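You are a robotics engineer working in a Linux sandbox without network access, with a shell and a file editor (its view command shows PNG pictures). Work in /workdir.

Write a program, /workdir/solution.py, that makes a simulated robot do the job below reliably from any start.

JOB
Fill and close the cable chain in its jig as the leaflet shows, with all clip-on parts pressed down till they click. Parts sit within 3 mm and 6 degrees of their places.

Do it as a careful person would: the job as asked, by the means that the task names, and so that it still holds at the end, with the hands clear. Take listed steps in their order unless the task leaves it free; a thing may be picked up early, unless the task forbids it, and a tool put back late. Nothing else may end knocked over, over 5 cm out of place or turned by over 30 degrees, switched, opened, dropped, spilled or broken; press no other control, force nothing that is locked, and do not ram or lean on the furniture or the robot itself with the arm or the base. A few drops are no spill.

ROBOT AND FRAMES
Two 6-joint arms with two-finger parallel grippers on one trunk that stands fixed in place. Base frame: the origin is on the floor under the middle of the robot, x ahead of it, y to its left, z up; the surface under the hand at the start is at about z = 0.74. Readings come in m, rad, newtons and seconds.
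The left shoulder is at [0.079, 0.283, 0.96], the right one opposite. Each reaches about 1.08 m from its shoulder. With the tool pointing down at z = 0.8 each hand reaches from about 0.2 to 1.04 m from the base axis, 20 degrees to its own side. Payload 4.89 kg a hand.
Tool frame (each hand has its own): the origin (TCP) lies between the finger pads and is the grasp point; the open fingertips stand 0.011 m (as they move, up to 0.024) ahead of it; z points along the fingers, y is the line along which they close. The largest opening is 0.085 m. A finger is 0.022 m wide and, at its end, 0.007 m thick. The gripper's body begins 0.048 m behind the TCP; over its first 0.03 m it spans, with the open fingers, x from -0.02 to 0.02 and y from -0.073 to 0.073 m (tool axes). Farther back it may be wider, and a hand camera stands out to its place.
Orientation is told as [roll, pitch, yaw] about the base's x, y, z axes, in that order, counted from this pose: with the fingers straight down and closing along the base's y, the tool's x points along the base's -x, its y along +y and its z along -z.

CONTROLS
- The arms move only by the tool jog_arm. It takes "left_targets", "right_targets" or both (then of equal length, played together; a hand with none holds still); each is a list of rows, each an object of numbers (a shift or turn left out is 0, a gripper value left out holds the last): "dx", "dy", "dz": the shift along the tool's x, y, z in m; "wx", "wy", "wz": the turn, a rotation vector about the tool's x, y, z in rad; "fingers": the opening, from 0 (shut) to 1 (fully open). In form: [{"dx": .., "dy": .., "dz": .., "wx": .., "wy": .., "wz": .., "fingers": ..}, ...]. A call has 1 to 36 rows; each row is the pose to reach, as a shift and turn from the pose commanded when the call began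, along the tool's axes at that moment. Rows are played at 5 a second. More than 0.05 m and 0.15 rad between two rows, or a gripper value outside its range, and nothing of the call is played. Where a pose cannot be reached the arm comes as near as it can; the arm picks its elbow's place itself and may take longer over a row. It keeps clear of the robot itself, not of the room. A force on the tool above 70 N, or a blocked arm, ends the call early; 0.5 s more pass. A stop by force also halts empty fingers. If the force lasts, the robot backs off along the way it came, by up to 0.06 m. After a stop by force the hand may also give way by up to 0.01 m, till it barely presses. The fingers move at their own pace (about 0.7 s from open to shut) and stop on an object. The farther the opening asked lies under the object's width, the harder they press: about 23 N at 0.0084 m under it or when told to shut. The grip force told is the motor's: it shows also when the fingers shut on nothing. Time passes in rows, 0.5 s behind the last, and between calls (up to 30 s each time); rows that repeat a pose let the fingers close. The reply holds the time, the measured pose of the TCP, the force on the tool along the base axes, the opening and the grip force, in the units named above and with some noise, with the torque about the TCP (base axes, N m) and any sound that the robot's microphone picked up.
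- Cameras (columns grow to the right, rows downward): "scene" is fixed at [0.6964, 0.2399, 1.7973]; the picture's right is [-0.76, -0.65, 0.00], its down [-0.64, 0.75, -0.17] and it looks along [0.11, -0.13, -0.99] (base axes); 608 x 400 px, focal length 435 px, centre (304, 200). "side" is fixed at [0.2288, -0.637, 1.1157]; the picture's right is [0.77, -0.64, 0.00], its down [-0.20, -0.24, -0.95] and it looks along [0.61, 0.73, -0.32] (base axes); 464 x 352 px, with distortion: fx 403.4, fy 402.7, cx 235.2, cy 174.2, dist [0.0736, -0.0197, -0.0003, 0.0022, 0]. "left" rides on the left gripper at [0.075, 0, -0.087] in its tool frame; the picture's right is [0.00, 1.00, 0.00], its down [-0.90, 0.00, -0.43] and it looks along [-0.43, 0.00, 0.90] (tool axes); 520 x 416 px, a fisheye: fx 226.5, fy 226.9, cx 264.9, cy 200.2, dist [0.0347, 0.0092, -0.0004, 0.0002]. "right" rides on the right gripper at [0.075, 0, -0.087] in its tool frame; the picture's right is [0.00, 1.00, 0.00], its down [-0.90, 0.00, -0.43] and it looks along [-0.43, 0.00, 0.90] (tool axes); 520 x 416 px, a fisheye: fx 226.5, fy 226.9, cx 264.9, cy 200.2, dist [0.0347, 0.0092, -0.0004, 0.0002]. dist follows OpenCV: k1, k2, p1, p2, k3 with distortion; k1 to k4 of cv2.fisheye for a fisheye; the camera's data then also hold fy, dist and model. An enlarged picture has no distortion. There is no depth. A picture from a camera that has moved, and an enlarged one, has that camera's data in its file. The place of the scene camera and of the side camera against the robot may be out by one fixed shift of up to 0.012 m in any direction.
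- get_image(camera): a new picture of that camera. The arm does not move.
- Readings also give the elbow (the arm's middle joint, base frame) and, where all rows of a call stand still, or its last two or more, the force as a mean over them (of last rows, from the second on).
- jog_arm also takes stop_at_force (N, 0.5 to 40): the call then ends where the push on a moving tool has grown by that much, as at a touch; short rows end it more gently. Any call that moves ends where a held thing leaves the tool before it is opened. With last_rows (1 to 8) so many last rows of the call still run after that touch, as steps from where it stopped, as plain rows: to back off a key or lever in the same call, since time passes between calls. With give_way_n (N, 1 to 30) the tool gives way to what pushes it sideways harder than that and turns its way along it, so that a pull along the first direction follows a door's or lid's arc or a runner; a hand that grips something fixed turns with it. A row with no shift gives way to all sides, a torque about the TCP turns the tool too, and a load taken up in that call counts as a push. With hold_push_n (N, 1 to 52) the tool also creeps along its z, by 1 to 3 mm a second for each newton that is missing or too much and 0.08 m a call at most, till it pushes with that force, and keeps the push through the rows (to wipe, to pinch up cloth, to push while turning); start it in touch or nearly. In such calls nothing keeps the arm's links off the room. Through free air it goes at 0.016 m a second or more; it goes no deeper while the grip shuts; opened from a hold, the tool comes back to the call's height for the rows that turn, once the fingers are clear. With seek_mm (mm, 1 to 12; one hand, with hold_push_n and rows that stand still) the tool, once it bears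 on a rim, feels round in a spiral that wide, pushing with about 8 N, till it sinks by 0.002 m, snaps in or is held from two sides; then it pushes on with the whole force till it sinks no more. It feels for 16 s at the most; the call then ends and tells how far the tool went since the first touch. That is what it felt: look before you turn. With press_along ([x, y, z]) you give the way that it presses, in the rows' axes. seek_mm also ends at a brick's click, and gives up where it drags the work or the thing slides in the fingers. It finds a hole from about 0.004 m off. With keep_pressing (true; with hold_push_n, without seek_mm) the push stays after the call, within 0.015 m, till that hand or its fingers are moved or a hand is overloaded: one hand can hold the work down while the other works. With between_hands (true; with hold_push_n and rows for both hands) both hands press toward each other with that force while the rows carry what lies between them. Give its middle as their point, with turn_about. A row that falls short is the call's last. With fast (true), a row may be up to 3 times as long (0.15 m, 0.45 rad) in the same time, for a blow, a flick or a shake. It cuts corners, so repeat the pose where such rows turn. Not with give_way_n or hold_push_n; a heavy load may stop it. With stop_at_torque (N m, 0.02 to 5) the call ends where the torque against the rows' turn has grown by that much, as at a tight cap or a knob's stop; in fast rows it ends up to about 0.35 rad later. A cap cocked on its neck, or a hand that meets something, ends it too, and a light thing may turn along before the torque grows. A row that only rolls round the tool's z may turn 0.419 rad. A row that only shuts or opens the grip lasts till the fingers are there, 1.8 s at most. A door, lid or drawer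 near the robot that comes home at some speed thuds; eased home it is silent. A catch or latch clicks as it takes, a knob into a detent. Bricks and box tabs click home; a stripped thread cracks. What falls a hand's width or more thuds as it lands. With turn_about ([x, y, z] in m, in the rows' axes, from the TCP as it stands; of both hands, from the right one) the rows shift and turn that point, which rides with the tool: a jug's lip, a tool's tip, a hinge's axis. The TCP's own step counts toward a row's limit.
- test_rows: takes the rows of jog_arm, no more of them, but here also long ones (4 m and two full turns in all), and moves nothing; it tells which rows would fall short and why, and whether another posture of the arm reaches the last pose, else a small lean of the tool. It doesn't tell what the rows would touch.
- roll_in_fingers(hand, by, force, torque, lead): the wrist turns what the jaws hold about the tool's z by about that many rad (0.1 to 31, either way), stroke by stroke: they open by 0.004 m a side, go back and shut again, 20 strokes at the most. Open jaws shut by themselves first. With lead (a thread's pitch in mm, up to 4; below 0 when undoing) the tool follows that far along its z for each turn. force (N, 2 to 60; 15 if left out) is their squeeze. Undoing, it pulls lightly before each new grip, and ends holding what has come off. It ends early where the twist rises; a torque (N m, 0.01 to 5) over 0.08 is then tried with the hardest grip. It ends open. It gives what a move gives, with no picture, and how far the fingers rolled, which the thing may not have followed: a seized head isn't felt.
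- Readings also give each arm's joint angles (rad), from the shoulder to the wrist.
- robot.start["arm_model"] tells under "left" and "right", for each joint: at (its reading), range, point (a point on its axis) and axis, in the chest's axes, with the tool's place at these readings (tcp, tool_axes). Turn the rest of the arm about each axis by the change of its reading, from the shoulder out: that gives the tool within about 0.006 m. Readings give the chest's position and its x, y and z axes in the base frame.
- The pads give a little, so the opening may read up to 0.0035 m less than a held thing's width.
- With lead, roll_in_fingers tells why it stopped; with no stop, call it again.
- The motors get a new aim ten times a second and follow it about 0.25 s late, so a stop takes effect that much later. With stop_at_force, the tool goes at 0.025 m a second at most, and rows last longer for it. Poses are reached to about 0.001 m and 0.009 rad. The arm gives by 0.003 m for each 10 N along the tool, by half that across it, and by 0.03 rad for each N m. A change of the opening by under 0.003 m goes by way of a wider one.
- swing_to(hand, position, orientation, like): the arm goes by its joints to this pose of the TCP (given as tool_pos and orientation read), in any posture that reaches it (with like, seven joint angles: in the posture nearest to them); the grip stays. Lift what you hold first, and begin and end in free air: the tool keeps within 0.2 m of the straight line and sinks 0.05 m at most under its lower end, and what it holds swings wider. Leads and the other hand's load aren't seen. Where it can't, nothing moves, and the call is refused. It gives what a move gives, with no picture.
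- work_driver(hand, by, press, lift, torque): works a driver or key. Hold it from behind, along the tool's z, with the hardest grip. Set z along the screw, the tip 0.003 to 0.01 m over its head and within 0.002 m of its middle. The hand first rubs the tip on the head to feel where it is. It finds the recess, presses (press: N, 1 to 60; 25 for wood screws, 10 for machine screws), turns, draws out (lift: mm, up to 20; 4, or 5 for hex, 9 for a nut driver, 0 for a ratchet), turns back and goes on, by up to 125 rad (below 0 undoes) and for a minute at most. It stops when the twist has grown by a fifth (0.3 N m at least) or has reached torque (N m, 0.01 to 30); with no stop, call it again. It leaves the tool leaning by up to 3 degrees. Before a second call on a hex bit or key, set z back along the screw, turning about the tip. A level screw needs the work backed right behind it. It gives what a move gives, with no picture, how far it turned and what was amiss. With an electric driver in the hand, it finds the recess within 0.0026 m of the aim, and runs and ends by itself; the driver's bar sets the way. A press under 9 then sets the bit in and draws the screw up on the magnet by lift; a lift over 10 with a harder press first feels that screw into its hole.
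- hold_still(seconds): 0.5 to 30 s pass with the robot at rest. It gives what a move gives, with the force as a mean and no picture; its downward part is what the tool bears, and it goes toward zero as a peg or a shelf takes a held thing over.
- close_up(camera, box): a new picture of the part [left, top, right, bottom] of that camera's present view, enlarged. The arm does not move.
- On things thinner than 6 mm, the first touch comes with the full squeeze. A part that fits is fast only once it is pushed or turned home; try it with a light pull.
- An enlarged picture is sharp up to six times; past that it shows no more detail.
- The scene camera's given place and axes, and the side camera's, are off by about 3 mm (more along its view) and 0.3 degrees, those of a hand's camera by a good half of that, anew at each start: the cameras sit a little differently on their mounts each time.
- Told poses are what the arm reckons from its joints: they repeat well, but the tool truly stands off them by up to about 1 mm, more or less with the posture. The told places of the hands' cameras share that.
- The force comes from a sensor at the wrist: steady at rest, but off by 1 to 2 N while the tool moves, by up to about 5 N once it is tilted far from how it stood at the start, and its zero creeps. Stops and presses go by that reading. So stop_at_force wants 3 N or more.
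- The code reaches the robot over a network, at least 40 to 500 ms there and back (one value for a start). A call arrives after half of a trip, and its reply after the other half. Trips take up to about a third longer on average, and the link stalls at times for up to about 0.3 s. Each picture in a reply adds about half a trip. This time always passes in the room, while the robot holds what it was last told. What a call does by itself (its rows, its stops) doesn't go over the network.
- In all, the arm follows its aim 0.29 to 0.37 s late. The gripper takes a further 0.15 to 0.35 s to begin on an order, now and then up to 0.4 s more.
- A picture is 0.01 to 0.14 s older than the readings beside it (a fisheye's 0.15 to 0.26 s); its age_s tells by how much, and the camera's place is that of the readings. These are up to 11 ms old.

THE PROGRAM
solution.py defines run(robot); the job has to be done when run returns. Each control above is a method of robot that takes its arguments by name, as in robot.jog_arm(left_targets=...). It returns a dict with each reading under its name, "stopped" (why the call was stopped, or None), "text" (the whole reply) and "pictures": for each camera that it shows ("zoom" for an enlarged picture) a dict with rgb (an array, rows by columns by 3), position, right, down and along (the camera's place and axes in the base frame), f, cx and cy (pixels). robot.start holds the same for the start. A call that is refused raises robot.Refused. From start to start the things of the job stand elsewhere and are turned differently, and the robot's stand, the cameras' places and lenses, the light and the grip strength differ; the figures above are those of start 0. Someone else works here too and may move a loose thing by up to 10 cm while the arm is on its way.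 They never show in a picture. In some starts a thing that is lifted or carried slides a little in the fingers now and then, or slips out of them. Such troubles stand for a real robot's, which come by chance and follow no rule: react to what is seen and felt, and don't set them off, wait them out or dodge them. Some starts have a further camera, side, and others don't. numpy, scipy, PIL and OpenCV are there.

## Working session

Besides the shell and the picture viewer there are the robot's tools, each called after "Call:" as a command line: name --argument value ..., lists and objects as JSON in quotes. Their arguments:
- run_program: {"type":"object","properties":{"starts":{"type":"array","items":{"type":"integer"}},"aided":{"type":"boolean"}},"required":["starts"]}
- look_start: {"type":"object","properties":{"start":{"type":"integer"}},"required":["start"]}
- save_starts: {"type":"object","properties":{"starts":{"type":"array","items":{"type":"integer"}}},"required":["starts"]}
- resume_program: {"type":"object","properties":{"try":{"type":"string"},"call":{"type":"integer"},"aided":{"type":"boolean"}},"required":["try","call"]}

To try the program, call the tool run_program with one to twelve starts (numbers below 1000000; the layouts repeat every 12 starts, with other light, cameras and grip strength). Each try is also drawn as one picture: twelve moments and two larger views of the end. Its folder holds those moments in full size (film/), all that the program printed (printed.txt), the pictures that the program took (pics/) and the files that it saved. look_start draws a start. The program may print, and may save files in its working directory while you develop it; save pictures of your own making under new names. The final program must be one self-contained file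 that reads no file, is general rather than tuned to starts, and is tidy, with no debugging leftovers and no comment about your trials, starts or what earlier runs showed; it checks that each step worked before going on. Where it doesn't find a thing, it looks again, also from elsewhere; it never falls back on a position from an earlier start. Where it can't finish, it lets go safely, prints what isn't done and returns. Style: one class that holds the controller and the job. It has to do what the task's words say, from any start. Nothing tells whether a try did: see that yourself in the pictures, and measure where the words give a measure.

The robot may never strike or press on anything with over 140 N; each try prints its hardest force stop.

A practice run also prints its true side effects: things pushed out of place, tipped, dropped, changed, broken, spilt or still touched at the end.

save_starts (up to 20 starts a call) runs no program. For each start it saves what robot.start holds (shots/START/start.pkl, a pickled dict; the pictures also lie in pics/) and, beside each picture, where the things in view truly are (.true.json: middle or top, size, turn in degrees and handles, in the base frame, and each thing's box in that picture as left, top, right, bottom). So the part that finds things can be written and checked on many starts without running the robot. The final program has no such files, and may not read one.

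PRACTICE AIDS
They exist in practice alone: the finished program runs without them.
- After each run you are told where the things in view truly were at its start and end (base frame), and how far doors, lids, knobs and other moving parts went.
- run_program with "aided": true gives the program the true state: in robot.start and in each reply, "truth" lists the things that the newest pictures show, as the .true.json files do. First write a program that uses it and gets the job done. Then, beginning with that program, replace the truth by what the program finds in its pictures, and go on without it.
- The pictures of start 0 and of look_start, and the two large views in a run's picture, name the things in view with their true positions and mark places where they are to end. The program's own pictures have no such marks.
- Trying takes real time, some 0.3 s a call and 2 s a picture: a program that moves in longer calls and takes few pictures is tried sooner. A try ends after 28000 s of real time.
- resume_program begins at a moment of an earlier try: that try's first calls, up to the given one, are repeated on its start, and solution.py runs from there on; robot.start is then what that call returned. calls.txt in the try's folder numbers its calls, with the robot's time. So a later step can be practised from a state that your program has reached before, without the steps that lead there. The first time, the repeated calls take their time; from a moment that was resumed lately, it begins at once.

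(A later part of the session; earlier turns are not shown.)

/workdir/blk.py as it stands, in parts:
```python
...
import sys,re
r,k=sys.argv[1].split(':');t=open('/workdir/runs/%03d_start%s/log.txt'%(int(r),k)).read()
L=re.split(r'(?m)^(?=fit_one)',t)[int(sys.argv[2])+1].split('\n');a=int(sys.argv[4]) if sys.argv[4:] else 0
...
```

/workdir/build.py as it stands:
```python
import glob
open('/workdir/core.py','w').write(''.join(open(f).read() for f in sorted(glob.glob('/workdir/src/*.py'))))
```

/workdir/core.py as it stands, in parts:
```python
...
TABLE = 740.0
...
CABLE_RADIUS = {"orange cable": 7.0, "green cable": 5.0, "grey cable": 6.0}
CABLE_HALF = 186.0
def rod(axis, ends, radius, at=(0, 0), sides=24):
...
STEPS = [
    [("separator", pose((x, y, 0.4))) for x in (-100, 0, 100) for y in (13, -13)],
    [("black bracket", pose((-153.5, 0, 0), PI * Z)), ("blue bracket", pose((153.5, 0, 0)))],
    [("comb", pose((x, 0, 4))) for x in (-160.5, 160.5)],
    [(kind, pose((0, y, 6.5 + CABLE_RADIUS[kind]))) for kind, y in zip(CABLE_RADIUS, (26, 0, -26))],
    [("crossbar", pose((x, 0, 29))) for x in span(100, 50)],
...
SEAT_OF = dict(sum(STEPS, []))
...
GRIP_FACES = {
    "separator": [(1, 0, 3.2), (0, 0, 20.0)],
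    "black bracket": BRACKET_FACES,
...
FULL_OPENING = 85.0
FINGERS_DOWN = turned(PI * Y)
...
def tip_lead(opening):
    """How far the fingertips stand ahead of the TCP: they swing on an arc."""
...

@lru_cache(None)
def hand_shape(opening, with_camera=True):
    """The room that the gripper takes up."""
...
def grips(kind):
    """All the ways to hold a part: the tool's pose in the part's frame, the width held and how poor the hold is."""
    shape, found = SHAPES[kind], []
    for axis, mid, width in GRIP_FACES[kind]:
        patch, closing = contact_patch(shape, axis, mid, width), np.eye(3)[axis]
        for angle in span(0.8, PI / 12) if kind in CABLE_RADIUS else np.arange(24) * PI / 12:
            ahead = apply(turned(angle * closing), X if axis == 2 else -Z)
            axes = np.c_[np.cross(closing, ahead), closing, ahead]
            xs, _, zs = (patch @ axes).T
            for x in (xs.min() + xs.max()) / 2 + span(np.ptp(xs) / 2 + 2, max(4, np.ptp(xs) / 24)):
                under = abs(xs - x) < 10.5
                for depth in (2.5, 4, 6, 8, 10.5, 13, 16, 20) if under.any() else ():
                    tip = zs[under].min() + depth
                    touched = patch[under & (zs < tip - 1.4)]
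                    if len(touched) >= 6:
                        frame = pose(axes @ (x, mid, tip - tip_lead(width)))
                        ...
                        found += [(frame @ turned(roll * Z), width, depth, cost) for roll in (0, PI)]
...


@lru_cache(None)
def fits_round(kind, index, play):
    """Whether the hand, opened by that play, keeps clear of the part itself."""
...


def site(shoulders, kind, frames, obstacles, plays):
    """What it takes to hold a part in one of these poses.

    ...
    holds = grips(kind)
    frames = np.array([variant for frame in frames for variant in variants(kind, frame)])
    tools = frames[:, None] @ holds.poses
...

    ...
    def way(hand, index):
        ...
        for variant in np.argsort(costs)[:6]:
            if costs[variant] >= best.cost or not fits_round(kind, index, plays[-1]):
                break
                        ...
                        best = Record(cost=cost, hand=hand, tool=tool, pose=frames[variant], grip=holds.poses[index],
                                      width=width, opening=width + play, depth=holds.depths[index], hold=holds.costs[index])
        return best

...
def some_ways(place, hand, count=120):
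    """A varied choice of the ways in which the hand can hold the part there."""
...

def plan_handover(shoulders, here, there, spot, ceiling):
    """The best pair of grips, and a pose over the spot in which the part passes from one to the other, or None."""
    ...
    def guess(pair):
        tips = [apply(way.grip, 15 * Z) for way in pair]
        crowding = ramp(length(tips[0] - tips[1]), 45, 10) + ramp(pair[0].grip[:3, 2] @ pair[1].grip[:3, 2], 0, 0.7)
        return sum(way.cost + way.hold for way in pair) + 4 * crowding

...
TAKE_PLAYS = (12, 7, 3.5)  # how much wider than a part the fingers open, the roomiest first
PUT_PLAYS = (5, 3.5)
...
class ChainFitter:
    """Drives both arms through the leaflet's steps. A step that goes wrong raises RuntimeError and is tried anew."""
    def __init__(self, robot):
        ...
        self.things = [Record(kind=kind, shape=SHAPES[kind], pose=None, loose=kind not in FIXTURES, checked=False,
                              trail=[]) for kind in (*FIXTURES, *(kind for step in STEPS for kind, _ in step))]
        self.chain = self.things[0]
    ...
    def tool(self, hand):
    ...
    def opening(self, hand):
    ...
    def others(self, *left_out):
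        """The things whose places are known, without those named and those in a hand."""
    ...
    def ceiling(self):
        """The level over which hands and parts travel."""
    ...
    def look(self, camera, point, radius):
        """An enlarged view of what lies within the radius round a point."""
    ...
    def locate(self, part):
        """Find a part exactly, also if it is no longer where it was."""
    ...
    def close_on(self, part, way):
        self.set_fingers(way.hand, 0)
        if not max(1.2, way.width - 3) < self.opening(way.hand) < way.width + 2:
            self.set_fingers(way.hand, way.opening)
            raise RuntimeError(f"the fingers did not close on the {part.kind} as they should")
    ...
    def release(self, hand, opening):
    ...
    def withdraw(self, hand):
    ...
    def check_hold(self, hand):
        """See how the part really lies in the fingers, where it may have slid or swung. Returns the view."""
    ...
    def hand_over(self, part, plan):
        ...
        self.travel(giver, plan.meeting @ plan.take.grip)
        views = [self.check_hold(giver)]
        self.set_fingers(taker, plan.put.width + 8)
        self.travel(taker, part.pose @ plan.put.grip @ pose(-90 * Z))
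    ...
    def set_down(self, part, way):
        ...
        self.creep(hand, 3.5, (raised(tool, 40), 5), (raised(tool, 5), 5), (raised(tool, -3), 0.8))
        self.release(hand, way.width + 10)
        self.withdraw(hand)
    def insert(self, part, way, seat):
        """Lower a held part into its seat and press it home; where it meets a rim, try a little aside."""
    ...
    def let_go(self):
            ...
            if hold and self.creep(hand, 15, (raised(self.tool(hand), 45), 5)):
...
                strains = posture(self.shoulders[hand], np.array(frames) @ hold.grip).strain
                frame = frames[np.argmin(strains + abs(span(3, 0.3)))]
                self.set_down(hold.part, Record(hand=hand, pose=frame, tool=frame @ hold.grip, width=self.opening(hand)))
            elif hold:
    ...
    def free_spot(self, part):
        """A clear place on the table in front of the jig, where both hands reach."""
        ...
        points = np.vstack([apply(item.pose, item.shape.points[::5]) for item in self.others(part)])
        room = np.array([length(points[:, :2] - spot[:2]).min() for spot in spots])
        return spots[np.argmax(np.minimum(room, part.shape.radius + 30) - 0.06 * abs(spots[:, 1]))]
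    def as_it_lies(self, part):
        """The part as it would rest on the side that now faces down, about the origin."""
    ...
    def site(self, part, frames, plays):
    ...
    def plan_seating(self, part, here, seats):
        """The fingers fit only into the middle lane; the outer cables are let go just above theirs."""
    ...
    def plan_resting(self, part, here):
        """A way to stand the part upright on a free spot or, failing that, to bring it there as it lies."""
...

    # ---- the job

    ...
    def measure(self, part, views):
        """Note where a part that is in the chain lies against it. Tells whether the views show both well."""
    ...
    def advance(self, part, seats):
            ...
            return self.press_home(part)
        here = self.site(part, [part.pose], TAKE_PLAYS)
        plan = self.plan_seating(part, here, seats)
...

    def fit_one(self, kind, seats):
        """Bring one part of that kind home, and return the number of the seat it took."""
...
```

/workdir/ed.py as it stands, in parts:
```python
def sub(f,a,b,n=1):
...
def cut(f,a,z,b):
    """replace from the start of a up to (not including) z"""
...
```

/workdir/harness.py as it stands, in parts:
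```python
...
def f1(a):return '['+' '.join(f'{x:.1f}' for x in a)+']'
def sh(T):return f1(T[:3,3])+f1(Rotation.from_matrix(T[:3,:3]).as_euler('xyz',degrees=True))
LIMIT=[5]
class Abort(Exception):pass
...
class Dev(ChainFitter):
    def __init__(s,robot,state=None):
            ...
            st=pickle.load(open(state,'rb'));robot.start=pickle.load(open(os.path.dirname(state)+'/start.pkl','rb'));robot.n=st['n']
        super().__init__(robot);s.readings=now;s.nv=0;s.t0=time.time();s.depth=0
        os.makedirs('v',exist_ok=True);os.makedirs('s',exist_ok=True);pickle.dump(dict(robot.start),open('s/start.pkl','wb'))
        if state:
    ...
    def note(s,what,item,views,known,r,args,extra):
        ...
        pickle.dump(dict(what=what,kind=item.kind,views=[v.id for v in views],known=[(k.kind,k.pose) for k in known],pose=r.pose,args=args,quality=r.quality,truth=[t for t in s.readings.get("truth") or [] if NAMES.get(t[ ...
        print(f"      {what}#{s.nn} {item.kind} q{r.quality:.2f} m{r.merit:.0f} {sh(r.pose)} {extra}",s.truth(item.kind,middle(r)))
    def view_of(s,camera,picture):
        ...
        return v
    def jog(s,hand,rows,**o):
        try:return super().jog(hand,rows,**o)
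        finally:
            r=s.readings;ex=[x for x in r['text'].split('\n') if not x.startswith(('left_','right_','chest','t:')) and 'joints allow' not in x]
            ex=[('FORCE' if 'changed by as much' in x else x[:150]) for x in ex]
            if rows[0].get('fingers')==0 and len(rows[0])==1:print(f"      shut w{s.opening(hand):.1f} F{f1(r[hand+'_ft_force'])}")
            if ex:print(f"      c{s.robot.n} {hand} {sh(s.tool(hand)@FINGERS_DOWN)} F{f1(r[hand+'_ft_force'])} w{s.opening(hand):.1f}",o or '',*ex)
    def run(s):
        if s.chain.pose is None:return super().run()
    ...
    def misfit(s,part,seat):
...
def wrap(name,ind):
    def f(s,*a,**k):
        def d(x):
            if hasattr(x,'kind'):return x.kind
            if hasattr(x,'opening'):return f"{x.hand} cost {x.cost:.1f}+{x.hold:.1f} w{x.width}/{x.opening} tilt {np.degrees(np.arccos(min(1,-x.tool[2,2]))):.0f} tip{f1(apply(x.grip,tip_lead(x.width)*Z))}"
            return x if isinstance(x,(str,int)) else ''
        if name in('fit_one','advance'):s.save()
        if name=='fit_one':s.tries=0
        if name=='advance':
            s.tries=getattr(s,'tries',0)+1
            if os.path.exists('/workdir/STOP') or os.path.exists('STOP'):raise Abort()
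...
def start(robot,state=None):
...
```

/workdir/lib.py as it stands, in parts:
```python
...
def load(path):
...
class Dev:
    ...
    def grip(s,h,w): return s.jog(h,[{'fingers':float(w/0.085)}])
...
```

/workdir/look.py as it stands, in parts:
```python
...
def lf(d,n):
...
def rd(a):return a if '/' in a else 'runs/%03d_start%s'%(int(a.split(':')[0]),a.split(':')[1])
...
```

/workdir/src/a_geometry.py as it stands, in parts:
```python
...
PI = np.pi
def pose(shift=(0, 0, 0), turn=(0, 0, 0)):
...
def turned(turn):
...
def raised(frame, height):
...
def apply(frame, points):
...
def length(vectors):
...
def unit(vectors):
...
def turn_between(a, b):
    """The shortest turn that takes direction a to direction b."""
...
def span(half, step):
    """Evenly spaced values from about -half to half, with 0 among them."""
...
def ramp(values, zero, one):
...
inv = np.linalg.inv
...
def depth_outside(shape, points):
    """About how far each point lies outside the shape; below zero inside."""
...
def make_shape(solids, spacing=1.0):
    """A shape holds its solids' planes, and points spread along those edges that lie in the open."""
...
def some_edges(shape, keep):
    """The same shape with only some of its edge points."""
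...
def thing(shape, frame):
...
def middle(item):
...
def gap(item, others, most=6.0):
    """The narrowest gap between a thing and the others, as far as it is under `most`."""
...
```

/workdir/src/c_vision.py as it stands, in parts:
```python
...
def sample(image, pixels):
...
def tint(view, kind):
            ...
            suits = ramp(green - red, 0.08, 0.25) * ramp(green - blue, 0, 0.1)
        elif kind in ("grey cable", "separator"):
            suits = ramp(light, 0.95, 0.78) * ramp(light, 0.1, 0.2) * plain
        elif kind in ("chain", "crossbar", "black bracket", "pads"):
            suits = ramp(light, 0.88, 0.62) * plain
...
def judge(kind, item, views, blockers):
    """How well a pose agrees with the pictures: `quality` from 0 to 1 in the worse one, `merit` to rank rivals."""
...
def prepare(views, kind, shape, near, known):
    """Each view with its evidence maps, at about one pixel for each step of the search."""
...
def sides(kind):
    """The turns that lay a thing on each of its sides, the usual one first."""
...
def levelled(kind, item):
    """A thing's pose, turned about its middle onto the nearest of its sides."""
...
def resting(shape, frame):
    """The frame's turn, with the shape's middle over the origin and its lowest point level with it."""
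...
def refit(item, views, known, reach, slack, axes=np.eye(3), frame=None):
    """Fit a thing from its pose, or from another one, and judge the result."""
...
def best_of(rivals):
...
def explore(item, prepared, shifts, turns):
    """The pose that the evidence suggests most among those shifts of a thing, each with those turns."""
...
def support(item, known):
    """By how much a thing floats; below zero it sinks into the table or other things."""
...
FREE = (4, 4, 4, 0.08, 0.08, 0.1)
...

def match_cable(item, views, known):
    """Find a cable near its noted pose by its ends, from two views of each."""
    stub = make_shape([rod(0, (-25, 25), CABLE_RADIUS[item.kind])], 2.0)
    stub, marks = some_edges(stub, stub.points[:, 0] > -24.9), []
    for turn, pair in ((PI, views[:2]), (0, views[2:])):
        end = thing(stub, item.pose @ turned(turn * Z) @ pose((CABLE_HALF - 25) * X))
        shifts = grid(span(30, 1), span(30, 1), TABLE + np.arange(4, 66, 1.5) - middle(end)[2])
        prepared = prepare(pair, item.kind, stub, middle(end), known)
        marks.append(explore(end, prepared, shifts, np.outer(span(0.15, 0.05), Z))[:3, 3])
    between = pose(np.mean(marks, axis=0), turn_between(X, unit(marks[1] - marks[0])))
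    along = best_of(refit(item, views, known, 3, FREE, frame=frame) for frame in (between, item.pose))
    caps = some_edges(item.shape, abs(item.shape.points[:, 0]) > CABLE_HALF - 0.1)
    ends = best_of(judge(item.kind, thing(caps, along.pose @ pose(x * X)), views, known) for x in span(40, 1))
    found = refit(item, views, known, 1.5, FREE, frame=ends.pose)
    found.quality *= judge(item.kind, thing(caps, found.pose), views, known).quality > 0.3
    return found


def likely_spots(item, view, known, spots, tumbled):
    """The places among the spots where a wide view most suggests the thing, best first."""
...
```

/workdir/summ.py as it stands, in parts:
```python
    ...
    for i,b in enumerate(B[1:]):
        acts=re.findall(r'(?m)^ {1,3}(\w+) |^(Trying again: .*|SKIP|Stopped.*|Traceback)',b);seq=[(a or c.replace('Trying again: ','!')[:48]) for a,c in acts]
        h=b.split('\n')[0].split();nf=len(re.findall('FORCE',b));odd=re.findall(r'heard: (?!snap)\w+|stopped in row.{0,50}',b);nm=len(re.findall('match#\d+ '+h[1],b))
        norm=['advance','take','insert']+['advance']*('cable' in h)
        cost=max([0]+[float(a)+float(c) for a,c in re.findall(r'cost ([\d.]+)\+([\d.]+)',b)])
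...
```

```bash
cd /workdir && cat > t.py <<'EOF'
from ed import *
cut('c','def match_cable','def likely_spots','''def match_cable(item, views, known):
    """Find a cable near its noted pose from two views of each end: first the line it lies on, then where it ends."""
    piece = make_shape([rod(0, (-35, 35), CABLE_RADIUS[item.kind])], 2.0)
    piece, marks = some_edges(piece, abs(piece.tangents[:, 0]) > 0.9), []
    caps = some_edges(item.shape, abs(item.shape.tangents[:, 0]) < 0.1)
    for x, pair in ((-145, views[:2]), (145, views[2:])):
        near = thing(piece, item.pose @ pose(x * X))
        shifts = np.array([across * item.pose[:3, 1] + (TABLE + height - middle(near)[2]) * Z
                           for across, height in product(span(30, 0.8), np.arange(4, 66))])
        prepared = prepare(pair, item.kind, piece, middle(near), known)
        marks.append(explore(near, prepared, shifts, np.outer(span(0.16, 0.02), Z))[:3, 3])
    between = pose(np.mean(marks, axis=0), turn_between(X, unit(marks[1] - marks[0])))
    lines = [refit(item, views, known, 4, FREE, frame=frame).pose for frame in (between, item.pose)]
    found = best_of(refit(item, views, known, 4, FREE, frame=frame @ pose(x * X)) for frame in lines for x in span(40, 5))
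    found.quality *= np.median([judge(item.kind, thing(caps, found.pose), [view], known).quality for view in views]) > 0.5
    return found


''')
sub('c','across * item.pose[:3, 1] +','across * np.cross(Z, item.pose[:3, 0]) +')
EOF
python t.py; python build.py; cat > t.py <<'EOF'
from look import *
import re
for k in(8,2,5,9,6):
    d=rd(f'13:{k}')
    for n,rest in re.findall(r'refit#(\d+) \w+ cable(.*)',open(d+'/log.txt').read()):
        f=lf(d,n)
        if len(f.views)==4:
            t=time.time();p=f.item.pose;o=[]
            for T in(pose((6,-15,3))@p@turned(.04*Z),pose((2,-22,0))@p):
                f.item.pose=T;r=match_cable(f.item,f.views,f.known);o+=[f'q{r.quality:.2f}',f1(middle(r)-p[:3,3])]
            print(k,n,f.kind[:6],*o,rest[rest.find('ERR'):][:20],round(time.time()-t,1))
EOF
python t.py
```

```text
8 150 orange q0.90 [-0.1 9.8 0.0] q0.92 [0.0 9.8 -0.2] ERR [-0.1 -10.4 0.3] 4.4
8 159 green  q0.92 [-0.0 -0.0 0.0] q0.93 [0.0 -0.0 -0.1] ERR [-0.2 -0.5 -1.2] 4.4
8 168 grey c q0.00 [-3.2 -0.9 18.9] q0.80 [-0.0 0.0 0.0] ERR [0.1 -0.8 0.6] y 4.5
2 114 orange q0.00 [1.6 -13.2 -18.3] q0.91 [-0.0 0.0 0.0] ERR [-0.8 -0.5 0.1]  4.1
2 123 green  q0.89 [0.3 0.3 -1.5] q0.90 [0.3 0.3 -1.6] ERR [-0.5 -0.4 -0.9] 4.5
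2 130 grey c q0.87 [-0.0 0.0 0.0] q0.87 [0.0 -0.0 -0.0] ERR [-0.2 -0.7 -0.3] 4.5
5 109 orange q0.29 [4.4 -0.1 1.5] q0.90 [0.0 -0.0 -0.0] ERR [-0.0 -0.3 -1.0] 4.3
5 116 green  q0.88 [-0.0 0.0 0.1] q0.89 [-0.0 -0.0 -0.0] ERR [0.5 0.6 -1.0] y 4.5
5 134 grey c q0.36 [-0.0 -0.2 -1.9] q0.78 [-0.0 -0.0 -0.0] ERR [0.0 0.2 -0.8] y 4.4
9 134 orange q0.94 [-0.0 0.0 0.0] q0.94 [0.0 -0.1 -0.1] ERR [0.8 -1.0 -0.2]  4.3
9 144 green  q0.71 [-0.0 -0.0 0.1] q0.71 [0.0 -0.0 -0.1] ERR [1.3 -1.7 -2.9]  4.4
9 154 grey c q0.00 [0.2 -0.1 9.2] q0.86 [0.0 -0.7 -0.8] ERR [0.7 -0.2 0.8] y 4.3
6 289 orange q0.00 [1.3 -0.2 -7.5] q0.94 [0.0 0.0 0.0] ERR [0.4 -0.6 -0.6]  4.2
6 298 green  q0.90 [-0.0 -0.0 0.1] q0.90 [0.0 0.0 -0.1] ERR [0.0 -0.4 0.2] y 4.4
```

```bash
cd /workdir && cat >> look.py <<'EOF'
def ls(a,n):
    d=rd(a);st=pickle.load(open(f'{d}/s/{n}.pkl','rb'));c=ChainFitter(Record(start=pickle.load(open(d+'/s/start.pkl','rb'))))
    c.mounts=st['mounts'];c.readings=st['readings']
    for t,x in zip(c.things,st['things']):vars(t).update(x)
    return c
def near(c,kind,p):return min([t for t in c.things if t.kind==kind and t.pose is not None],key=lambda t:length(middle(t)[:2]-p))
def dw(x):return f"{x.hand[0]} c{x.cost:.1f}+{x.hold:.1f} w{x.width:.0f} t{np.degrees(np.arccos(min(1,-x.tool[2,2]))):.0f} tip{f1(apply(x.grip,tip_lead(x.width)*Z))}"
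def dp(p):return 'NONE' if not p else f"{'HO' if p.meeting is not None else '->'} {p.cost:.1f} {dw(p.take)} | {dw(p.put)}"
EOF
cat > t.py <<'EOF'
from look import *
for a,n,kind,p in(('13:3',93,'separator',(792,120)),('13:6',696,'crossbar',(670,0))):
    c=ls(a,n);part=near(c,kind,p);print(sh(part.pose))
    here=c.site(part,[part.pose],TAKE_PLAYS);spot=c.free_spot(part);up=resting(part.shape,c.chain.pose@SEAT_OF[kind])
    there=c.site(part,[pose(spot,y*Z)@up for y in span(.8,.4)],TAKE_PLAYS);print(spot,c.ceiling())
    for h in HANDS:
        A,B=some_ways(here,h),some_ways(there,OTHER[h]);print(h,len(A),len(B))
        import random;random.seed(0);R=[]
        for take,put in random.sample(list(product(A,B)),min(600,len(A)*len(B))):
            giver, taker = ([thing(hand_shape(way.width + play), way.grip @ pose(-back * Z)) for play, back in ((0, 0), (8, 0), (8, 15), (8, 35))] for way in (take, put))
            room=min(gap(giver[0], taker, 12), gap(taker[0], giver, 12))
            if room>2.5:R.append((room,take,put))
        print(len(R))
        for room,take,put in R[:6]:print('  ',round(room,1),dw(take),'|',dw(put),'cos',round(take.grip[:3,2]@put.grip[:3,2],2))
    t=time.time();print(dp(plan_handover(c.shoulders,here,there,spot,c.ceiling())),time.time()-t)
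EOF
python t.py
```

```text
[792.1 120.4 743.8][93.2 3.8 90.4]
[749.85  20.08 740.91] 820.0
left 0 120
0
right 0 120
0
NONE 0.01796889305114746
[670.0 -0.3 752.0][180.0 -0.2 74.4]
[670.1   -0.46 740.17] 820.0
left 120 120
275
   12 l c0.6+2.4 w20 t15 tip[0.0 16.7 8.5] | r c0.3+0.8 w20 t15 tip[0.0 -33.9 6.0] cos -0.87
   12 l c0.6+2.3 w20 t15 tip[0.0 12.6 8.4] | r c0.4+0.6 w20 t0 tip[0.0 -24.0 0.6] cos -0.97
   12 l c0.4+1.3 w20 t0 tip[0.0 32.0 11.1] | r c0.1+0.6 w20 t15 tip[0.0 -12.8 7.8] cos -0.97
   12 l c0.1+1.9 w20 t0 tip[0.0 36.0 9.6] | r c0.7+0.2 w20 t15 tip[0.0 -2.6 3.5] cos -0.97
   3.1 l c0.6+2.1 w20 t15 tip[0.0 -16.4 8.4] | r c0.1+1.0 w20 t15 tip[0.0 -42.3 5.8] cos -0.87
   11.3 l c0.4+1.3 w20 t0 tip[0.0 -32.0 11.1] | r c0.7+0.5 w20 t30 tip[0.0 3.3 6.9] cos -0.87
right 120 120
271
   6.0 r c0.6+2.1 w20 t15 tip[0.0 -4.3 8.4] | l c0.3+0.8 w20 t15 tip[0.0 -33.9 6.0] cos -1.0
   12 r c0.6+2.3 w20 t15 tip[0.0 12.6 8.4] | l c0.4+0.6 w20 t0 tip[0.0 -24.0 0.6] cos -0.97
   12 r c0.4+1.3 w20 t0 tip[0.0 32.0 11.1] | l c0.1+0.6 w20 t15 tip[0.0 -12.8 7.8] cos -0.97
   12 r c0.1+1.9 w20 t0 tip[0.0 36.0 9.6] | l c0.7+0.2 w20 t15 tip[0.0 -2.6 3.5] cos -0.97
   8.0 r c1.9+2.3 w20 t45 tip[0.0 0.6 4.0] | l c0.1+1.0 w20 t15 tip[0.0 -42.3 5.8] cos -0.87
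   11.3 r c0.4+1.3 w20 t0 tip[0.0 -32.0 11.1] | l c0.7+0.5 w20 t30 tip[0.0 3.3 6.9] cos -0.87
NONE 1.9032995700836182
```

```bash
cd /workdir && cat > t.py <<'EOF'
from ed import *
sub('b','"separator": [(1, 0, 3.2), (0, 0, 20.0)]','"separator": [(1, 0, 3.2), (0, 0, 20.0), (0, 0, 22.0)]')
cut('d','''        tips = [apply(way.grip''','''        return sum(way.cost''','''        tips, cosine = [apply(way.grip, 15 * Z) for way in pair], pair[0].grip[:3, 2] @ pair[1].grip[:3, 2]
        crowding = ramp(length(tips[0] - tips[1]), 45, 10) + ramp(cosine, 0, 0.7) + 3 * ramp(cosine, -0.45, -0.7)
''')
EOF
python t.py; python build.py; cat > tumble.py <<'EOF'
from look import *
rng=np.random.default_rng(int(sys.argv[1]))
for a in sys.argv[3:]:
  S=sorted(int(os.path.basename(p)[:-4]) for p in glob.glob(rd(a)+'/s/[0-9]*.pkl'))
  for kind in('separator','black bracket','comb','crossbar','marker'):
    if sys.argv[2] not in('all',kind[:4]):continue
    for n in S:
        c=ls(a,n);first=[t for t in c.things if t.loose][0]
        if first.kind==kind:break
    else:continue
    part=first;p0=middle(part);seats=[T for st in STEPS for k,T in st if k==kind]
    for k,side in enumerate(sides(kind)):
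      if k==0 or (kind in('separator','comb') and k!=(2 if kind=='separator' else 3)):continue
      for rep in range(4 if kind in('separator','comb') else 1):
        while 1:
            q=p0+rng.uniform()*((c.chain.pose@seats[0])[:3,3]-p0)+rng.normal(0,35,3);q[2]=TABLE+rng.choice([0,8])
            part.pose=pose(q,rng.uniform(0,6.28)*Z)@resting(part.shape,turned(side))
            if abs(support(part,c.others(part)))<.3 and (q[2]==TABLE or any(depth_outside(o.shape,apply(inv(o.pose),[q-Z]))<0 for o in c.others(part))):break
        t=time.time();here=c.site(part,[part.pose],TAKE_PLAYS);p=c.plan_seating(part,here,seats);w='seat'
        if not p:p=c.plan_resting(part,here);w='rest' if p and p.put.pose[2,2]>.9 else 'MOVE'
        print(a,kind[:5],k,f1(middle(part)),w,dp(p),f'{time.time()-t:.0f}s',flush=True)
EOF
timeout 550 python tumble.py 0 all 13:2 > a.txt & timeout 550 python tumble.py 1 all 13:8 > b.txt; wait; cat a.txt b.txt | sed 's/\.0\b//g'
```

```text
13:2 separ 2 [872.2 251.7 751] rest HO 2.4 l c1.4+0.8 w22 t5 tip[0 2 8] | r c0+0.1 w3 t0 tip[-0.5 0 28.5] 4s
13:2 separ 2 [855.6 225.6 751] MOVE NONE 2s
13:2 separ 2 [859.4 266.4 751] rest HO 1.5 l c0.7+0.8 w22 t5 tip[0 2 0] | r c0+0.1 w3 t0 tip[-0.5 0 26.5] 4s
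13:2 separ 2 [803.2 389.5 751] rest -> 13 l c4+6.7 w20 t50 tip[0 5.6 9.3] | l c1.5+6.7 w20 t45 tip[0 5.6 9.3] 1s
13:2 black 1 [802.6 287.7 758.2] rest HO 4.2 l c0.6+1 w4 t30 tip[-13.2 -43.5 12.2] | r c0.6+1 w4 t30 tip[33.7 -43.5 24] 3s
13:2 black 2 [836.3 270.4 793.5] rest HO 2 l c0.1+0.8 w4 t15 tip[31.8 -9 2] | r c0+0.9 w4 t0 tip[-12.5 -43.5 23.3] 2s
13:2 black 3 [875.1 272.3 776] rest HO 0.9 l c0.1+0 w4 t0 tip[13 4 2] | r c0+0.9 w4 t0 tip[-12.5 -43.5 23.3] 3s
13:2 black 4 [871.9 258.5 793.5] rest HO 3.6 l c2.2+0.4 w4 t45 tip[3.9 18.7 2] | r c0+1 w4 t0 tip[27.5 43.5 25.8] 2s
13:2 black 5 [850.8 247.2 776] seat -> 5.7 l c1.6+1.1 w4 t30 tip[22.8 43.5 22.5] | l c2.1+1.1 w4 t60 tip[22.8 43.5 22.5] 0s
13:2 comb 3 [967.4 328.6 742.5] rest HO 7.1 l c2.1+3.6 w10 t30 tip[-3.5 13 18.6] | r c0+1.2 w5 t0 tip[0 -40.5 19] 3s
13:2 comb 3 [970 318.2 742.5] rest HO 4 l c1+0.8 w36 t0 tip[-2 0 16] | r c0+0.5 w5 t0 tip[0 3.5 22] 1s
13:2 comb 3 [827.8 384.1 750.5] seat -> 9.6 l c2.1+4 w10 t30 tip[3.7 13 18.1] | l c2.3+4 w10 t60 tip[3.7 13 18.1] 4s
13:2 comb 3 [985.5 415.7 742.5] seat -> 9.1 l c1.4+3.8 w36 t30 tip[3.5 0 13.4] | l c2.6+3.8 w36 t60 tip[3.5 0 13.4] 0s
13:2 cross 1 [765.1 -9.5 746.1] rest HO 6.2 r c2.1+2.5 w20 t45 tip[0 23.4 4.2] | l c0.3+0.6 w20 t15 tip[0 -19.9 6] 6s
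13:2 cross 2 [654.7 -98 785.5] seat -> 3.9 r c2.1+0.2 w20 t60 tip[0 3.9 2.4] | r c1.1+0.2 w20 t30 tip[0 3.9 2.4] 0s
13:2 cross 3 [698.9 -88.5 749.9] rest HO 0.8 l c0+0.3 w5 t0 tip[1.5 16 9.5] | r c0+0.6 w20 t0 tip[0 -28 5.1] 4s
13:2 marke 1 [749.6 249.7 749.5] rest HO 4.5 r c1.4+0.3 w15 t45 tip[9.4 0 2.5] | l c0.3+0.6 w15 t15 tip[-1.9 0 14.7] 3s
13:2 marke 2 [767.4 249.9 747.7] seat -> 5.9 r c2.2+1.3 w22 t45 tip[0 3.8 13.3] | r c1.6+1.3 w22 t45 tip[0 3.8 13.3] 0s
13:2 marke 3 [814.1 283.7 759] rest HO 2.1 l c0.3+0.3 w15 t15 tip[-7 0 -1.2] | r c0+0.3 w22 t0 tip[0 0 12.5] 4s
13:8 separ 2 [788.6 24.2 743] rest HO 1.2 l c0.4+0.8 w22 t5 tip[0 2 0] | r c0+0.1 w3 t0 tip[-0.5 0 26.5] 4s
13:8 separ 2 [862.1 26.9 751] rest HO 1.7 l c1+0.8 w22 t5 tip[0 2 0] | r c0+0.1 w3 t0 tip[-0.5 0 26.5] 4s
13:8 separ 2 [831.2 19.5 751] MOVE -> 8.6 l c1.2+6.9 w20 t10 tip[0 -1.2 32] | l c0.3+6.9 w20 t10 tip[0 -1.2 32] 3s
13:8 separ 2 [894.8 -3.1 751] MOVE NONE 1s
13:8 black 1 [678.8 -96.3 758.2] rest HO 4.1 r c0.6+1 w4 t30 tip[-13.2 -43.5 12.2] | l c0.5+1 w4 t30 tip[33.7 -43.5 24] 3s
13:8 black 2 [779.9 -23.3 785.5] rest HO 1.9 r c0.3+0.8 w4 t15 tip[31.8 -9 2] | l c0+0.9 w4 t0 tip[-16.5 -43.5 25.8] 3s
13:8 black 3 [730.5 -20.1 768] seat -> 5.9 r c1.4+1.4 w4 t30 tip[14.3 43.5 38.4] | r c2.1+1.4 w4 t60 tip[14.3 43.5 38.4] 0s
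13:8 black 4 [701.5 -131.5 785.5] rest HO 1.8 r c0.1+0.8 w4 t15 tip[31.8 9 2] | l c0.1+0.9 w4 t0 tip[-12.5 43.5 23.3] 3s
13:8 black 5 [666.4 -196.8 768] rest -> 5.1 r c2.2+1 w4 t60 tip[25 -43.5 14.3] | r c1.2+1 w4 t30 tip[25 -43.5 14.3] 0s
13:8 comb 3 [928.9 49.3 750.5] seat -> 7.9 r c2+1.4 w36 t30 tip[1.8 0 12.4] | r c3+1.4 w36 t60 tip[1.8 0 12.4] 2s
13:8 comb 3 [894.4 96.4 750.5] rest HO 3.2 l c0.5+1.1 w10 t0 tip[-0.5 13 16] | r c0+1.2 w5 t0 tip[0 -40.5 19] 5s
13:8 comb 3 [809.7 80 750.5] seat -> 9.2 r c3.4+3.5 w36 t60 tip[7.9 0 13.7] | r c1.5+3.5 w36 t30 tip[7.9 0 13.7] 6s
13:8 comb 3 [831.3 76.6 750.5] seat -> 9.5 r c2.1+4 w10 t30 tip[3.7 13 18.1] | r c2.3+4 w10 t60 tip[3.7 13 18.1] 3s
13:8 cross 1 [754.3 -243.8 746.1] rest HO 6.1 r c1.9+2.3 w20 t45 tip[0 0.6 4] | l c0.3+0.9 w20 t15 tip[0 38.1 6] 4s
13:8 cross 2 [782.8 -321.5 785.5] rest HO 1.4 r c0+1.1 w20 t0 tip[0 -29 5.1] | l c0+0.1 w20 t0 tip[0 0 5.1] 4s
13:8 cross 3 [762.2 -188.9 749.9] rest HO 1.1 r c0.1+0.4 w5 t0 tip[1.5 -20 9.5] | l c0+0.5 w20 t0 tip[0 20 5.1] 5s
13:8 marke 1 [691.8 -147 749.5] MOVE -> 0 l c0+0 w15 t0 tip[-0.5 0 11] | l c0+0 w15 t0 tip[-0.5 0 11] 3s
13:8 marke 2 [745.9 -81.4 747.7] seat -> 5.1 l c2.3+1 w22 t60 tip[0 6.1 12.1] | l c1.2+1 w22 t30 tip[0 6.1 12.1] 0s
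13:8 marke 3 [741.4 -115.8 751] seat -> 4.4 r c2.2+0.2 w15 t60 tip[0.8 0 11.7] | r c1.3+0.2 w15 t30 tip[0.8 0 11.7] 0s
```

```bash
cd /workdir && cat > t.py <<'EOF'
from ed import *
cut('d','''@lru_cache(None)
def grips''','''    shape, found''','''def collect(shape, found):
    """Grips as columns: the tool's pose in the part's frame, the width and depth held, and how poor the hold is."""
    poses, widths, depths, costs = (np.array(column) for column in zip(*found))

    @lru_cache(None)
    def fits_round(index, play):
        return gap(thing(hand_shape(widths[index] + play), poses[index]), [thing(shape, pose())], 2) > 1.5

    return Record(poses=poses, widths=widths, depths=depths, costs=costs - costs.min(), fits_round=fits_round)


@lru_cache(None)
def grips(kind):
    """All the ways to hold a part with the pads flat on its faces."""
''')
cut('d','''    poses, widths, depths, costs = (np.array(column) for column in zip(*found))
    return Record(poses=poses, widths=widths, depths=depths, costs=costs - costs.min())''','''    frames = np.array([variant''','''    return collect(shape, found)


def rough_grips(part):
    """Ways to pinch a part askew as it lies, good enough to bring it out of a tight or distant place."""
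    found = []
    for yaw, pitch, roll in product(np.arange(24) * PI / 12, span(0.8, 0.26), span(0.25, 0.25)):
        frame = inv(part.pose) @ pose(middle(part), yaw * Z) @ FINGERS_DOWN @ turned((roll, pitch, 0))
        points = apply(inv(frame), part.shape.points)
        for x in span(min(np.ptp(points[:, 0]) / 2 - 3, 36), max(4, part.shape.radius / 5)):
            _, ys, zs = points[abs(points[:, 0] - x) < 12].T
            top = max(zs[ys < ys.min() + 2].min(), zs[ys > ys.max() - 2].min())
            width = np.ceil(np.ptp(ys))
            for depth in (2.5, 4, 7) if width < 55 else ():
                cost = 0.06 * width + 0.06 * abs(x) + 5 * abs(roll) + 3 * ramp(depth, 7, 0)
                found.append((frame @ pose((x, ys.min() + width / 2, top + depth - tip_lead(width))), width, depth, cost))
    return collect(part.shape, found) if found else grips(part.kind)


def site(shoulders, kind, holds, frames, obstacles, plays):
    """What it takes to hold a part in one of these poses.

    `bounds` has the least cost for each hand and grip; `way` works one out, with the room the fingers need.
    """
''')
sub('d','fits_round(kind, index, plays[-1])','holds.fits_round(index, plays[0])')
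sub('d','fits_round(kind, index, play):','holds.fits_round(index, play):')
sub('d','def plan_handover(shoulders, here, there, spot, ceiling):','def plan_handover(shoulders, spot, ceiling, here, there):')
sub('f','        views = [self.check_hold(giver)]\n','        self.check_hold(giver)\n')
sub('f','''        if not max(1.2, way.width - 3) < self.opening(way.hand) < way.width + 2:
''','''        if not max(1.2, way.width - way.give) < self.opening(way.hand) < way.width + 2:
''')
sub('d','def collect(shape, found):','def collect(shape, found, give):')
sub('d','''and how poor the hold is."""
    poses''','''and how poor the hold is.

    `give` tells by how much the fingers may close beyond that width.
    """
    poses''')
sub('d','costs=costs - costs.min(), fits_round','costs=costs - costs.min(), give=give, fits_round')
sub('d','collect(shape, found)\n','collect(shape, found, 3)\n')
sub('d','collect(part.shape, found)','collect(part.shape, found, FULL_OPENING)')
sub('d','depth=holds.depths[index], hold=','depth=holds.depths[index], give=holds.give,\n                                      hold=')
sub('f','self.release(hand, way.width + 10)','self.release(hand, self.opening(hand) + 10)')
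sub('f','tool=frame @ hold.grip, width=self.opening(hand)))','tool=frame @ hold.grip))')
sub('f','''                frames = [pose(self.free_spot(hold.part), yaw * Z) @ self.as_it_lies(hold.part) for yaw in span(3, 0.3)]
''','''                frames = self.on_free_spot(hold.part, [levelled(hold.part.kind, hold.part)], span(3, 0.3))
''')
cut('f','''        room = np.array([length(points''','''    # ---- the job''','''        reach = CABLE_HALF * (part.kind in CABLE_RADIUS)
        room = np.array([length(np.maximum(abs(points - spot)[:, :2] - (0, reach), 0)).min() for spot in spots])
        return spots[np.argmax(np.minimum(room, part.shape.radius - reach + 30) - 0.06 * abs(spots[:, 1]))]

    def on_free_spot(self, part, frames, yaws):
        spot = self.free_spot(part)
        return [pose(spot, yaw * Z) @ resting(part.shape, frame) for frame in frames for yaw in yaws]

    def routes(self, part, seats):
        """Where a part may go next and how, each with its toll: to a seat, or to a spot from where that is easier."""
        spot, chain, cable = self.free_spot(part), self.chain.pose, part.kind in CABLE_RADIUS
        passing = partial(plan_handover, self.shoulders, spot, self.ceiling())
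        seated = [chain @ seat for seat in seats]
        upright = self.on_free_spot(part, [chain @ SEAT_OF[part.kind]], [0] if cable else span(0.8, 0.4))
        if cable:  # the fingers fit only into the middle lane; the outer cables are let go just above theirs
            above = [raised(frame, lift) for frame in seated for lift in (39, 46)]
            return {"lay": (0, plan_carry, [chain @ seat for seat in seats if not seat[1, 3]]),
                    "seat": (3, plan_carry, above), "stand": (12, plan_carry, upright)}
        lying = [chain @ turned(side) for side in sides(part.kind)[2:] if part.pose[2, 2] < -0.7]
        return {"seat": (0, plan_carry, seated), "pass to seat": (5, passing, seated),
                "stand": (5, plan_carry, upright), "pass": (7, passing, upright),
                "tip over": (9, plan_carry, self.on_free_spot(part, lying, np.arange(4) * PI / 2)),
                "fetch": (9, plan_carry, self.on_free_spot(part, [part.pose], span(1.2, 0.6)))}

    def choose(self, part, seats):
        """The cheapest next move for a part. A route that it has gone before counts as dearer."""
        best, routes = Record(cost=np.inf), self.routes(part, seats)
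        for name, (toll, planner, frames) in routes.items():
            toll += 2 * part.routes.count(name)
            if frames and toll < best.cost:
                place = partial(site, self.shoulders, part.kind, rough_grips(part) if name == "fetch" else grips(part.kind))
                to_seat = name in ("lay", "seat", "pass to seat")
                plan = planner(place([part.pose], self.others(part), TAKE_PLAYS),
                               place(frames, self.others(part), PUT_PLAYS if to_seat else TAKE_PLAYS))
                if plan and plan.cost + toll < best.cost:
                    best = Record(**{**vars(plan), "cost": plan.cost + toll, "route": name, "to_seat": to_seat})
        if best.cost == np.inf:
            raise RuntimeError(f"no hand can get a hold of the {part.kind}")
        return best

    def pick_up(self, part, plan):
        part.routes.append(plan.route)
        part.clicked = part.pressed = False
        self.take(part, plan.take)
        if plan.meeting is not None:
            self.hand_over(part, plan)

    def clear_away(self, part):
        self.locate(part)
        plan = self.choose(part, [])
        self.pick_up(part, plan)
        self.set_down(part, plan.put)

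''')
cut('f','''        here = self.site(part, [part.pose], TAKE_PLAYS)''','''    def fit_one''','''        plan = self.choose(part, seats)
        places = [thing(part.shape, plan.put.pose if plan.to_seat else self.chain.pose @ seat)]
        for other in self.others(part):
            if other.loose and gap(other, places, 12) < (3 if plan.to_seat else 12):
                return self.clear_away(other)
        self.pick_up(part, plan)
        if not plan.to_seat:
            return self.set_down(part, plan.put)
        hand, seat = plan.put.hand, inv(self.chain.pose) @ plan.put.pose
        seat[2, 3] = seats[0][2, 3]
        self.insert(part, plan.put, seat)
        self.release(hand, plan.put.opening)
        self.withdraw(hand)
        part.pose, part.clicked, part.pressed = self.chain.pose @ seat, self.clicked, True
        if part.kind in CABLE_RADIUS or not self.measure(part, [self.look(hand, middle(part), 100)]):
            return False
        shift, angle = self.misfit(part, seat)
        return length(shift) < 2 and angle < 0.07

''')
sub('f','''        places = [thing(part.shape, plan.put.pose if plan.to_seat else self.chain.pose @ seat)]
        for other in self.others(part):
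            if other.loose and gap(other, places, 12) <''','''        if plan.to_seat:
            seat = inv(self.chain.pose) @ plan.put.pose
            seat[2, 3] = seats[0][2, 3]
        for other in self.others(part):
            if other.loose and gap(other, [thing(part.shape, self.chain.pose @ seat)], 12) <''')
sub('f','''        hand, seat = plan.put.hand, inv(self.chain.pose) @ plan.put.pose
        seat[2, 3] = seats[0][2, 3]
''','''        hand = plan.put.hand
''')
sub('f','trail=[])','trail=[], routes=[])')
sub('harness.py','''    def jog(s,hand,rows,**o):
''','''    def jog(s,hand,rows,**o):
        hold=s.held[hand]
        if DROP and hold and s.phase=='insert' and len(rows)>4 and not hasattr(hold.part,'dropped'):
            rng=np.random.default_rng(s.robot.n+int(s.tool(hand)[0,3]*100));hold.part.dropped=True
            if rng.uniform()<DROP.get(hold.part.kind.split()[-1],0):
                k=int(rng.integers(1,len(rows)));rows=[dict(x) for x in (rows+rows[-1:]*9)[:min(36,k+9)]];k=min(k,26)
                rows[k]['fingers']=min(1,(s.opening(hand)+14)/85);rows[k+3]['fingers']=0;print('   DROPPED at row',k)
''')
sub('harness.py','LIMIT=[5]','LIMIT=[6];DROP={}')
sub('harness.py',"        if name=='fit_one':s.tries=0\n","        if name=='fit_one':s.tries=0\n        s.phase=name\n")
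sub('harness.py',"s.depth=0\n","s.depth=0;s.phase=''\n")
sub('harness.py',"            if hasattr(x,'opening')","            if hasattr(x,'route'):return f'{x.route} {x.cost:.1f}'\n            if hasattr(x,'opening')")
sub('harness.py',"take=3,","pick_up=3,take=3,")
sub('summ.py',"acts=re.findall(","b=re.sub(r'pick_up .*?(lay|pass to seat|seat|stand|pass|tip over|fetch) ',lambda m:m[1].replace(' ','_').upper()+' ',b);b=b.replace('   take','    take');acts=re.findall(")
sub('summ.py',"['advance','take','insert']","['advance','LAY' if 'green' in h else 'SEAT','insert']")
sub('summ.py',"c.replace('Trying again: ','!')[:48]","re.sub(r'the (\\w+ cable|\\w+ bracket|separator|comb|crossbar|marker)|as they should|the fingers|\\.','',c.replace('Trying again: ','!'))[:40].strip()")
sub('summ.py',"stopped in row.{0,50}',b);","stopped in row.{0,70}',b);odd=[x[14:] for x in odd if 'left the tool' not in x and 'thud' not in x];")
sub('summ.py',"nm=len(re.findall('match#\\d+ '+h[1],b))","")
EOF
python t.py; python build.py; cat > t.py <<'EOF'
from ed import *
cut('tumble.py',"        t=time.time();here",None,'''        t=time.time();part.routes=[]
        try:p=c.choose(part,seats);w=p.route
        except RuntimeError:p=w=None
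        print(a,kind[:5],k,f1(apply(inv(c.chain.pose),middle(part))),w,dp(p),f'{time.time()-t:.0f}s',flush=True)
''')
sub('tumble.py',"            part.pose=pose(q,","            if sys.argv[2]=='sepa':q=apply(c.chain.pose,(rng.uniform(-140,140),rng.uniform(-30,30),0))\n            part.pose=pose(q,")
EOF
python t.py; timeout 550 python tumble.py 0 sepa 13:2 13:2 13:2 > a.txt & timeout 550 python tumble.py 1 mark 13:8 13:8 > b.txt; wait; cat a.txt b.txt | sed 's/\.0\b//g'
```

```text
13:2 separ 2 [134.6 11.1 3] fetch -> 13.5 r c1.4+2.7 w29 t15 tip[-0.8 0.9 8.8] | r c0.2+2.7 w29 t15 tip[-0.8 0.9 8.8] 14s
13:2 separ 2 [-119.8 -0 3] None NONE 11s
13:2 separ 2 [138.3 16.9 3] fetch -> 12.5 r c0.3+3.1 w27 t0 tip[3.5 -1.8 0.7] | r c0+3.1 w27 t0 tip[3.5 -1.8 0.7] 11s
13:2 separ 2 [69.7 8.6 3] fetch -> 13.4 l c2.2+2.2 w24 t0 tip[-0.7 2.3 13] | l c0+2.2 w24 t0 tip[-0.7 2.3 13] 9s
13:2 separ 2 [-138.6 -10.6 3] pass to seat HO 8.7 l c0.8+2.6 w20 t10 tip[0 0.5 -0.7] | r c0.2+0.1 w3 t0 tip[3.5 0 24] 12s
13:2 separ 2 [-136.2 -4 3] pass to seat HO 6.8 l c0.9+0.4 w20 t5 tip[0 2 8] | r c0.3+0.1 w3 t0 tip[-0.5 0 28.5] 8s
13:2 separ 2 [-75.2 9 3] fetch -> 14.7 r c2.5+2.2 w24 t30 tip[-0.8 7.6 17.3] | r c0.7+2.2 w24 t30 tip[-0.8 7.6 17.3] 11s
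13:2 separ 2 [22.9 14.2 3] None NONE 11s
13:2 separ 2 [26.8 -8.7 3] pass to seat HO 10.1 l c1.5+3.4 w22 t5 tip[0 -1.5 0] | r c0.2+0.1 w3 t0 tip[3.5 0 24] 12s
13:2 separ 2 [-139.9 -1 3] pass to seat HO 8.5 l c1.6+1.3 w20 t5 tip[0 -1 8] | r c0.3+0.1 w3 t0 tip[-0.5 0 28.5] 12s
13:2 separ 2 [130 1.4 3] pass to seat HO 8.1 r c1.1+2 w20 t5 tip[0 0 0] | l c0.1+0 w3 t0 tip[-0.5 0 24] 15s
13:2 separ 2 [-128.4 3.2 3] pass to seat HO 8 l c0.9+1.4 w20 t5 tip[0 -1 4] | r c0.3+0.1 w3 t0 tip[-0.5 0 26.5] 13s
13:8 marke 1 [-28.9 -92.7 1.3] fetch -> 9 r c0+0 w17 t0 tip[-0 0.2 7] | r c0+0 w17 t0 tip[-0 0.2 7] 11s
13:8 marke 2 [-28.5 -101.7 -0.5] pass to seat HO 8.2 l c0.2+0.7 w22 t0 tip[0 -3.5 1.5] | r c0.2+0.2 w15 t15 tip[-3.6 0 13.3] 9s
13:8 marke 3 [-8.6 -104.1 2.8] pass to seat HO 7.3 l c0.4+0.5 w15 t15 tip[3.1 0 -1.9] | r c0.2+0.3 w22 t0 tip[0 0 12.5] 12s
13:8 marke 1 [6.4 -95.3 1.3] fetch -> 9.1 r c0.1+0 w17 t0 tip[0 -0.3 7] | r c0+0 w17 t0 tip[0 -0.3 7] 10s
13:8 marke 2 [-32.2 -152.2 -0.5] seat -> 5.9 l c2.2+1.3 w22 t45 tip[0 3.8 13.3] | l c1.6+1.3 w22 t45 tip[0 3.8 13.3] 5s
13:8 marke 3 [-62.4 -83.3 2.8] seat -> 4.4 r c2.2+0.2 w15 t60 tip[0.8 0 11.7] | r c1.3+0.2 w15 t30 tip[0.8 0 11.7] 0s
```

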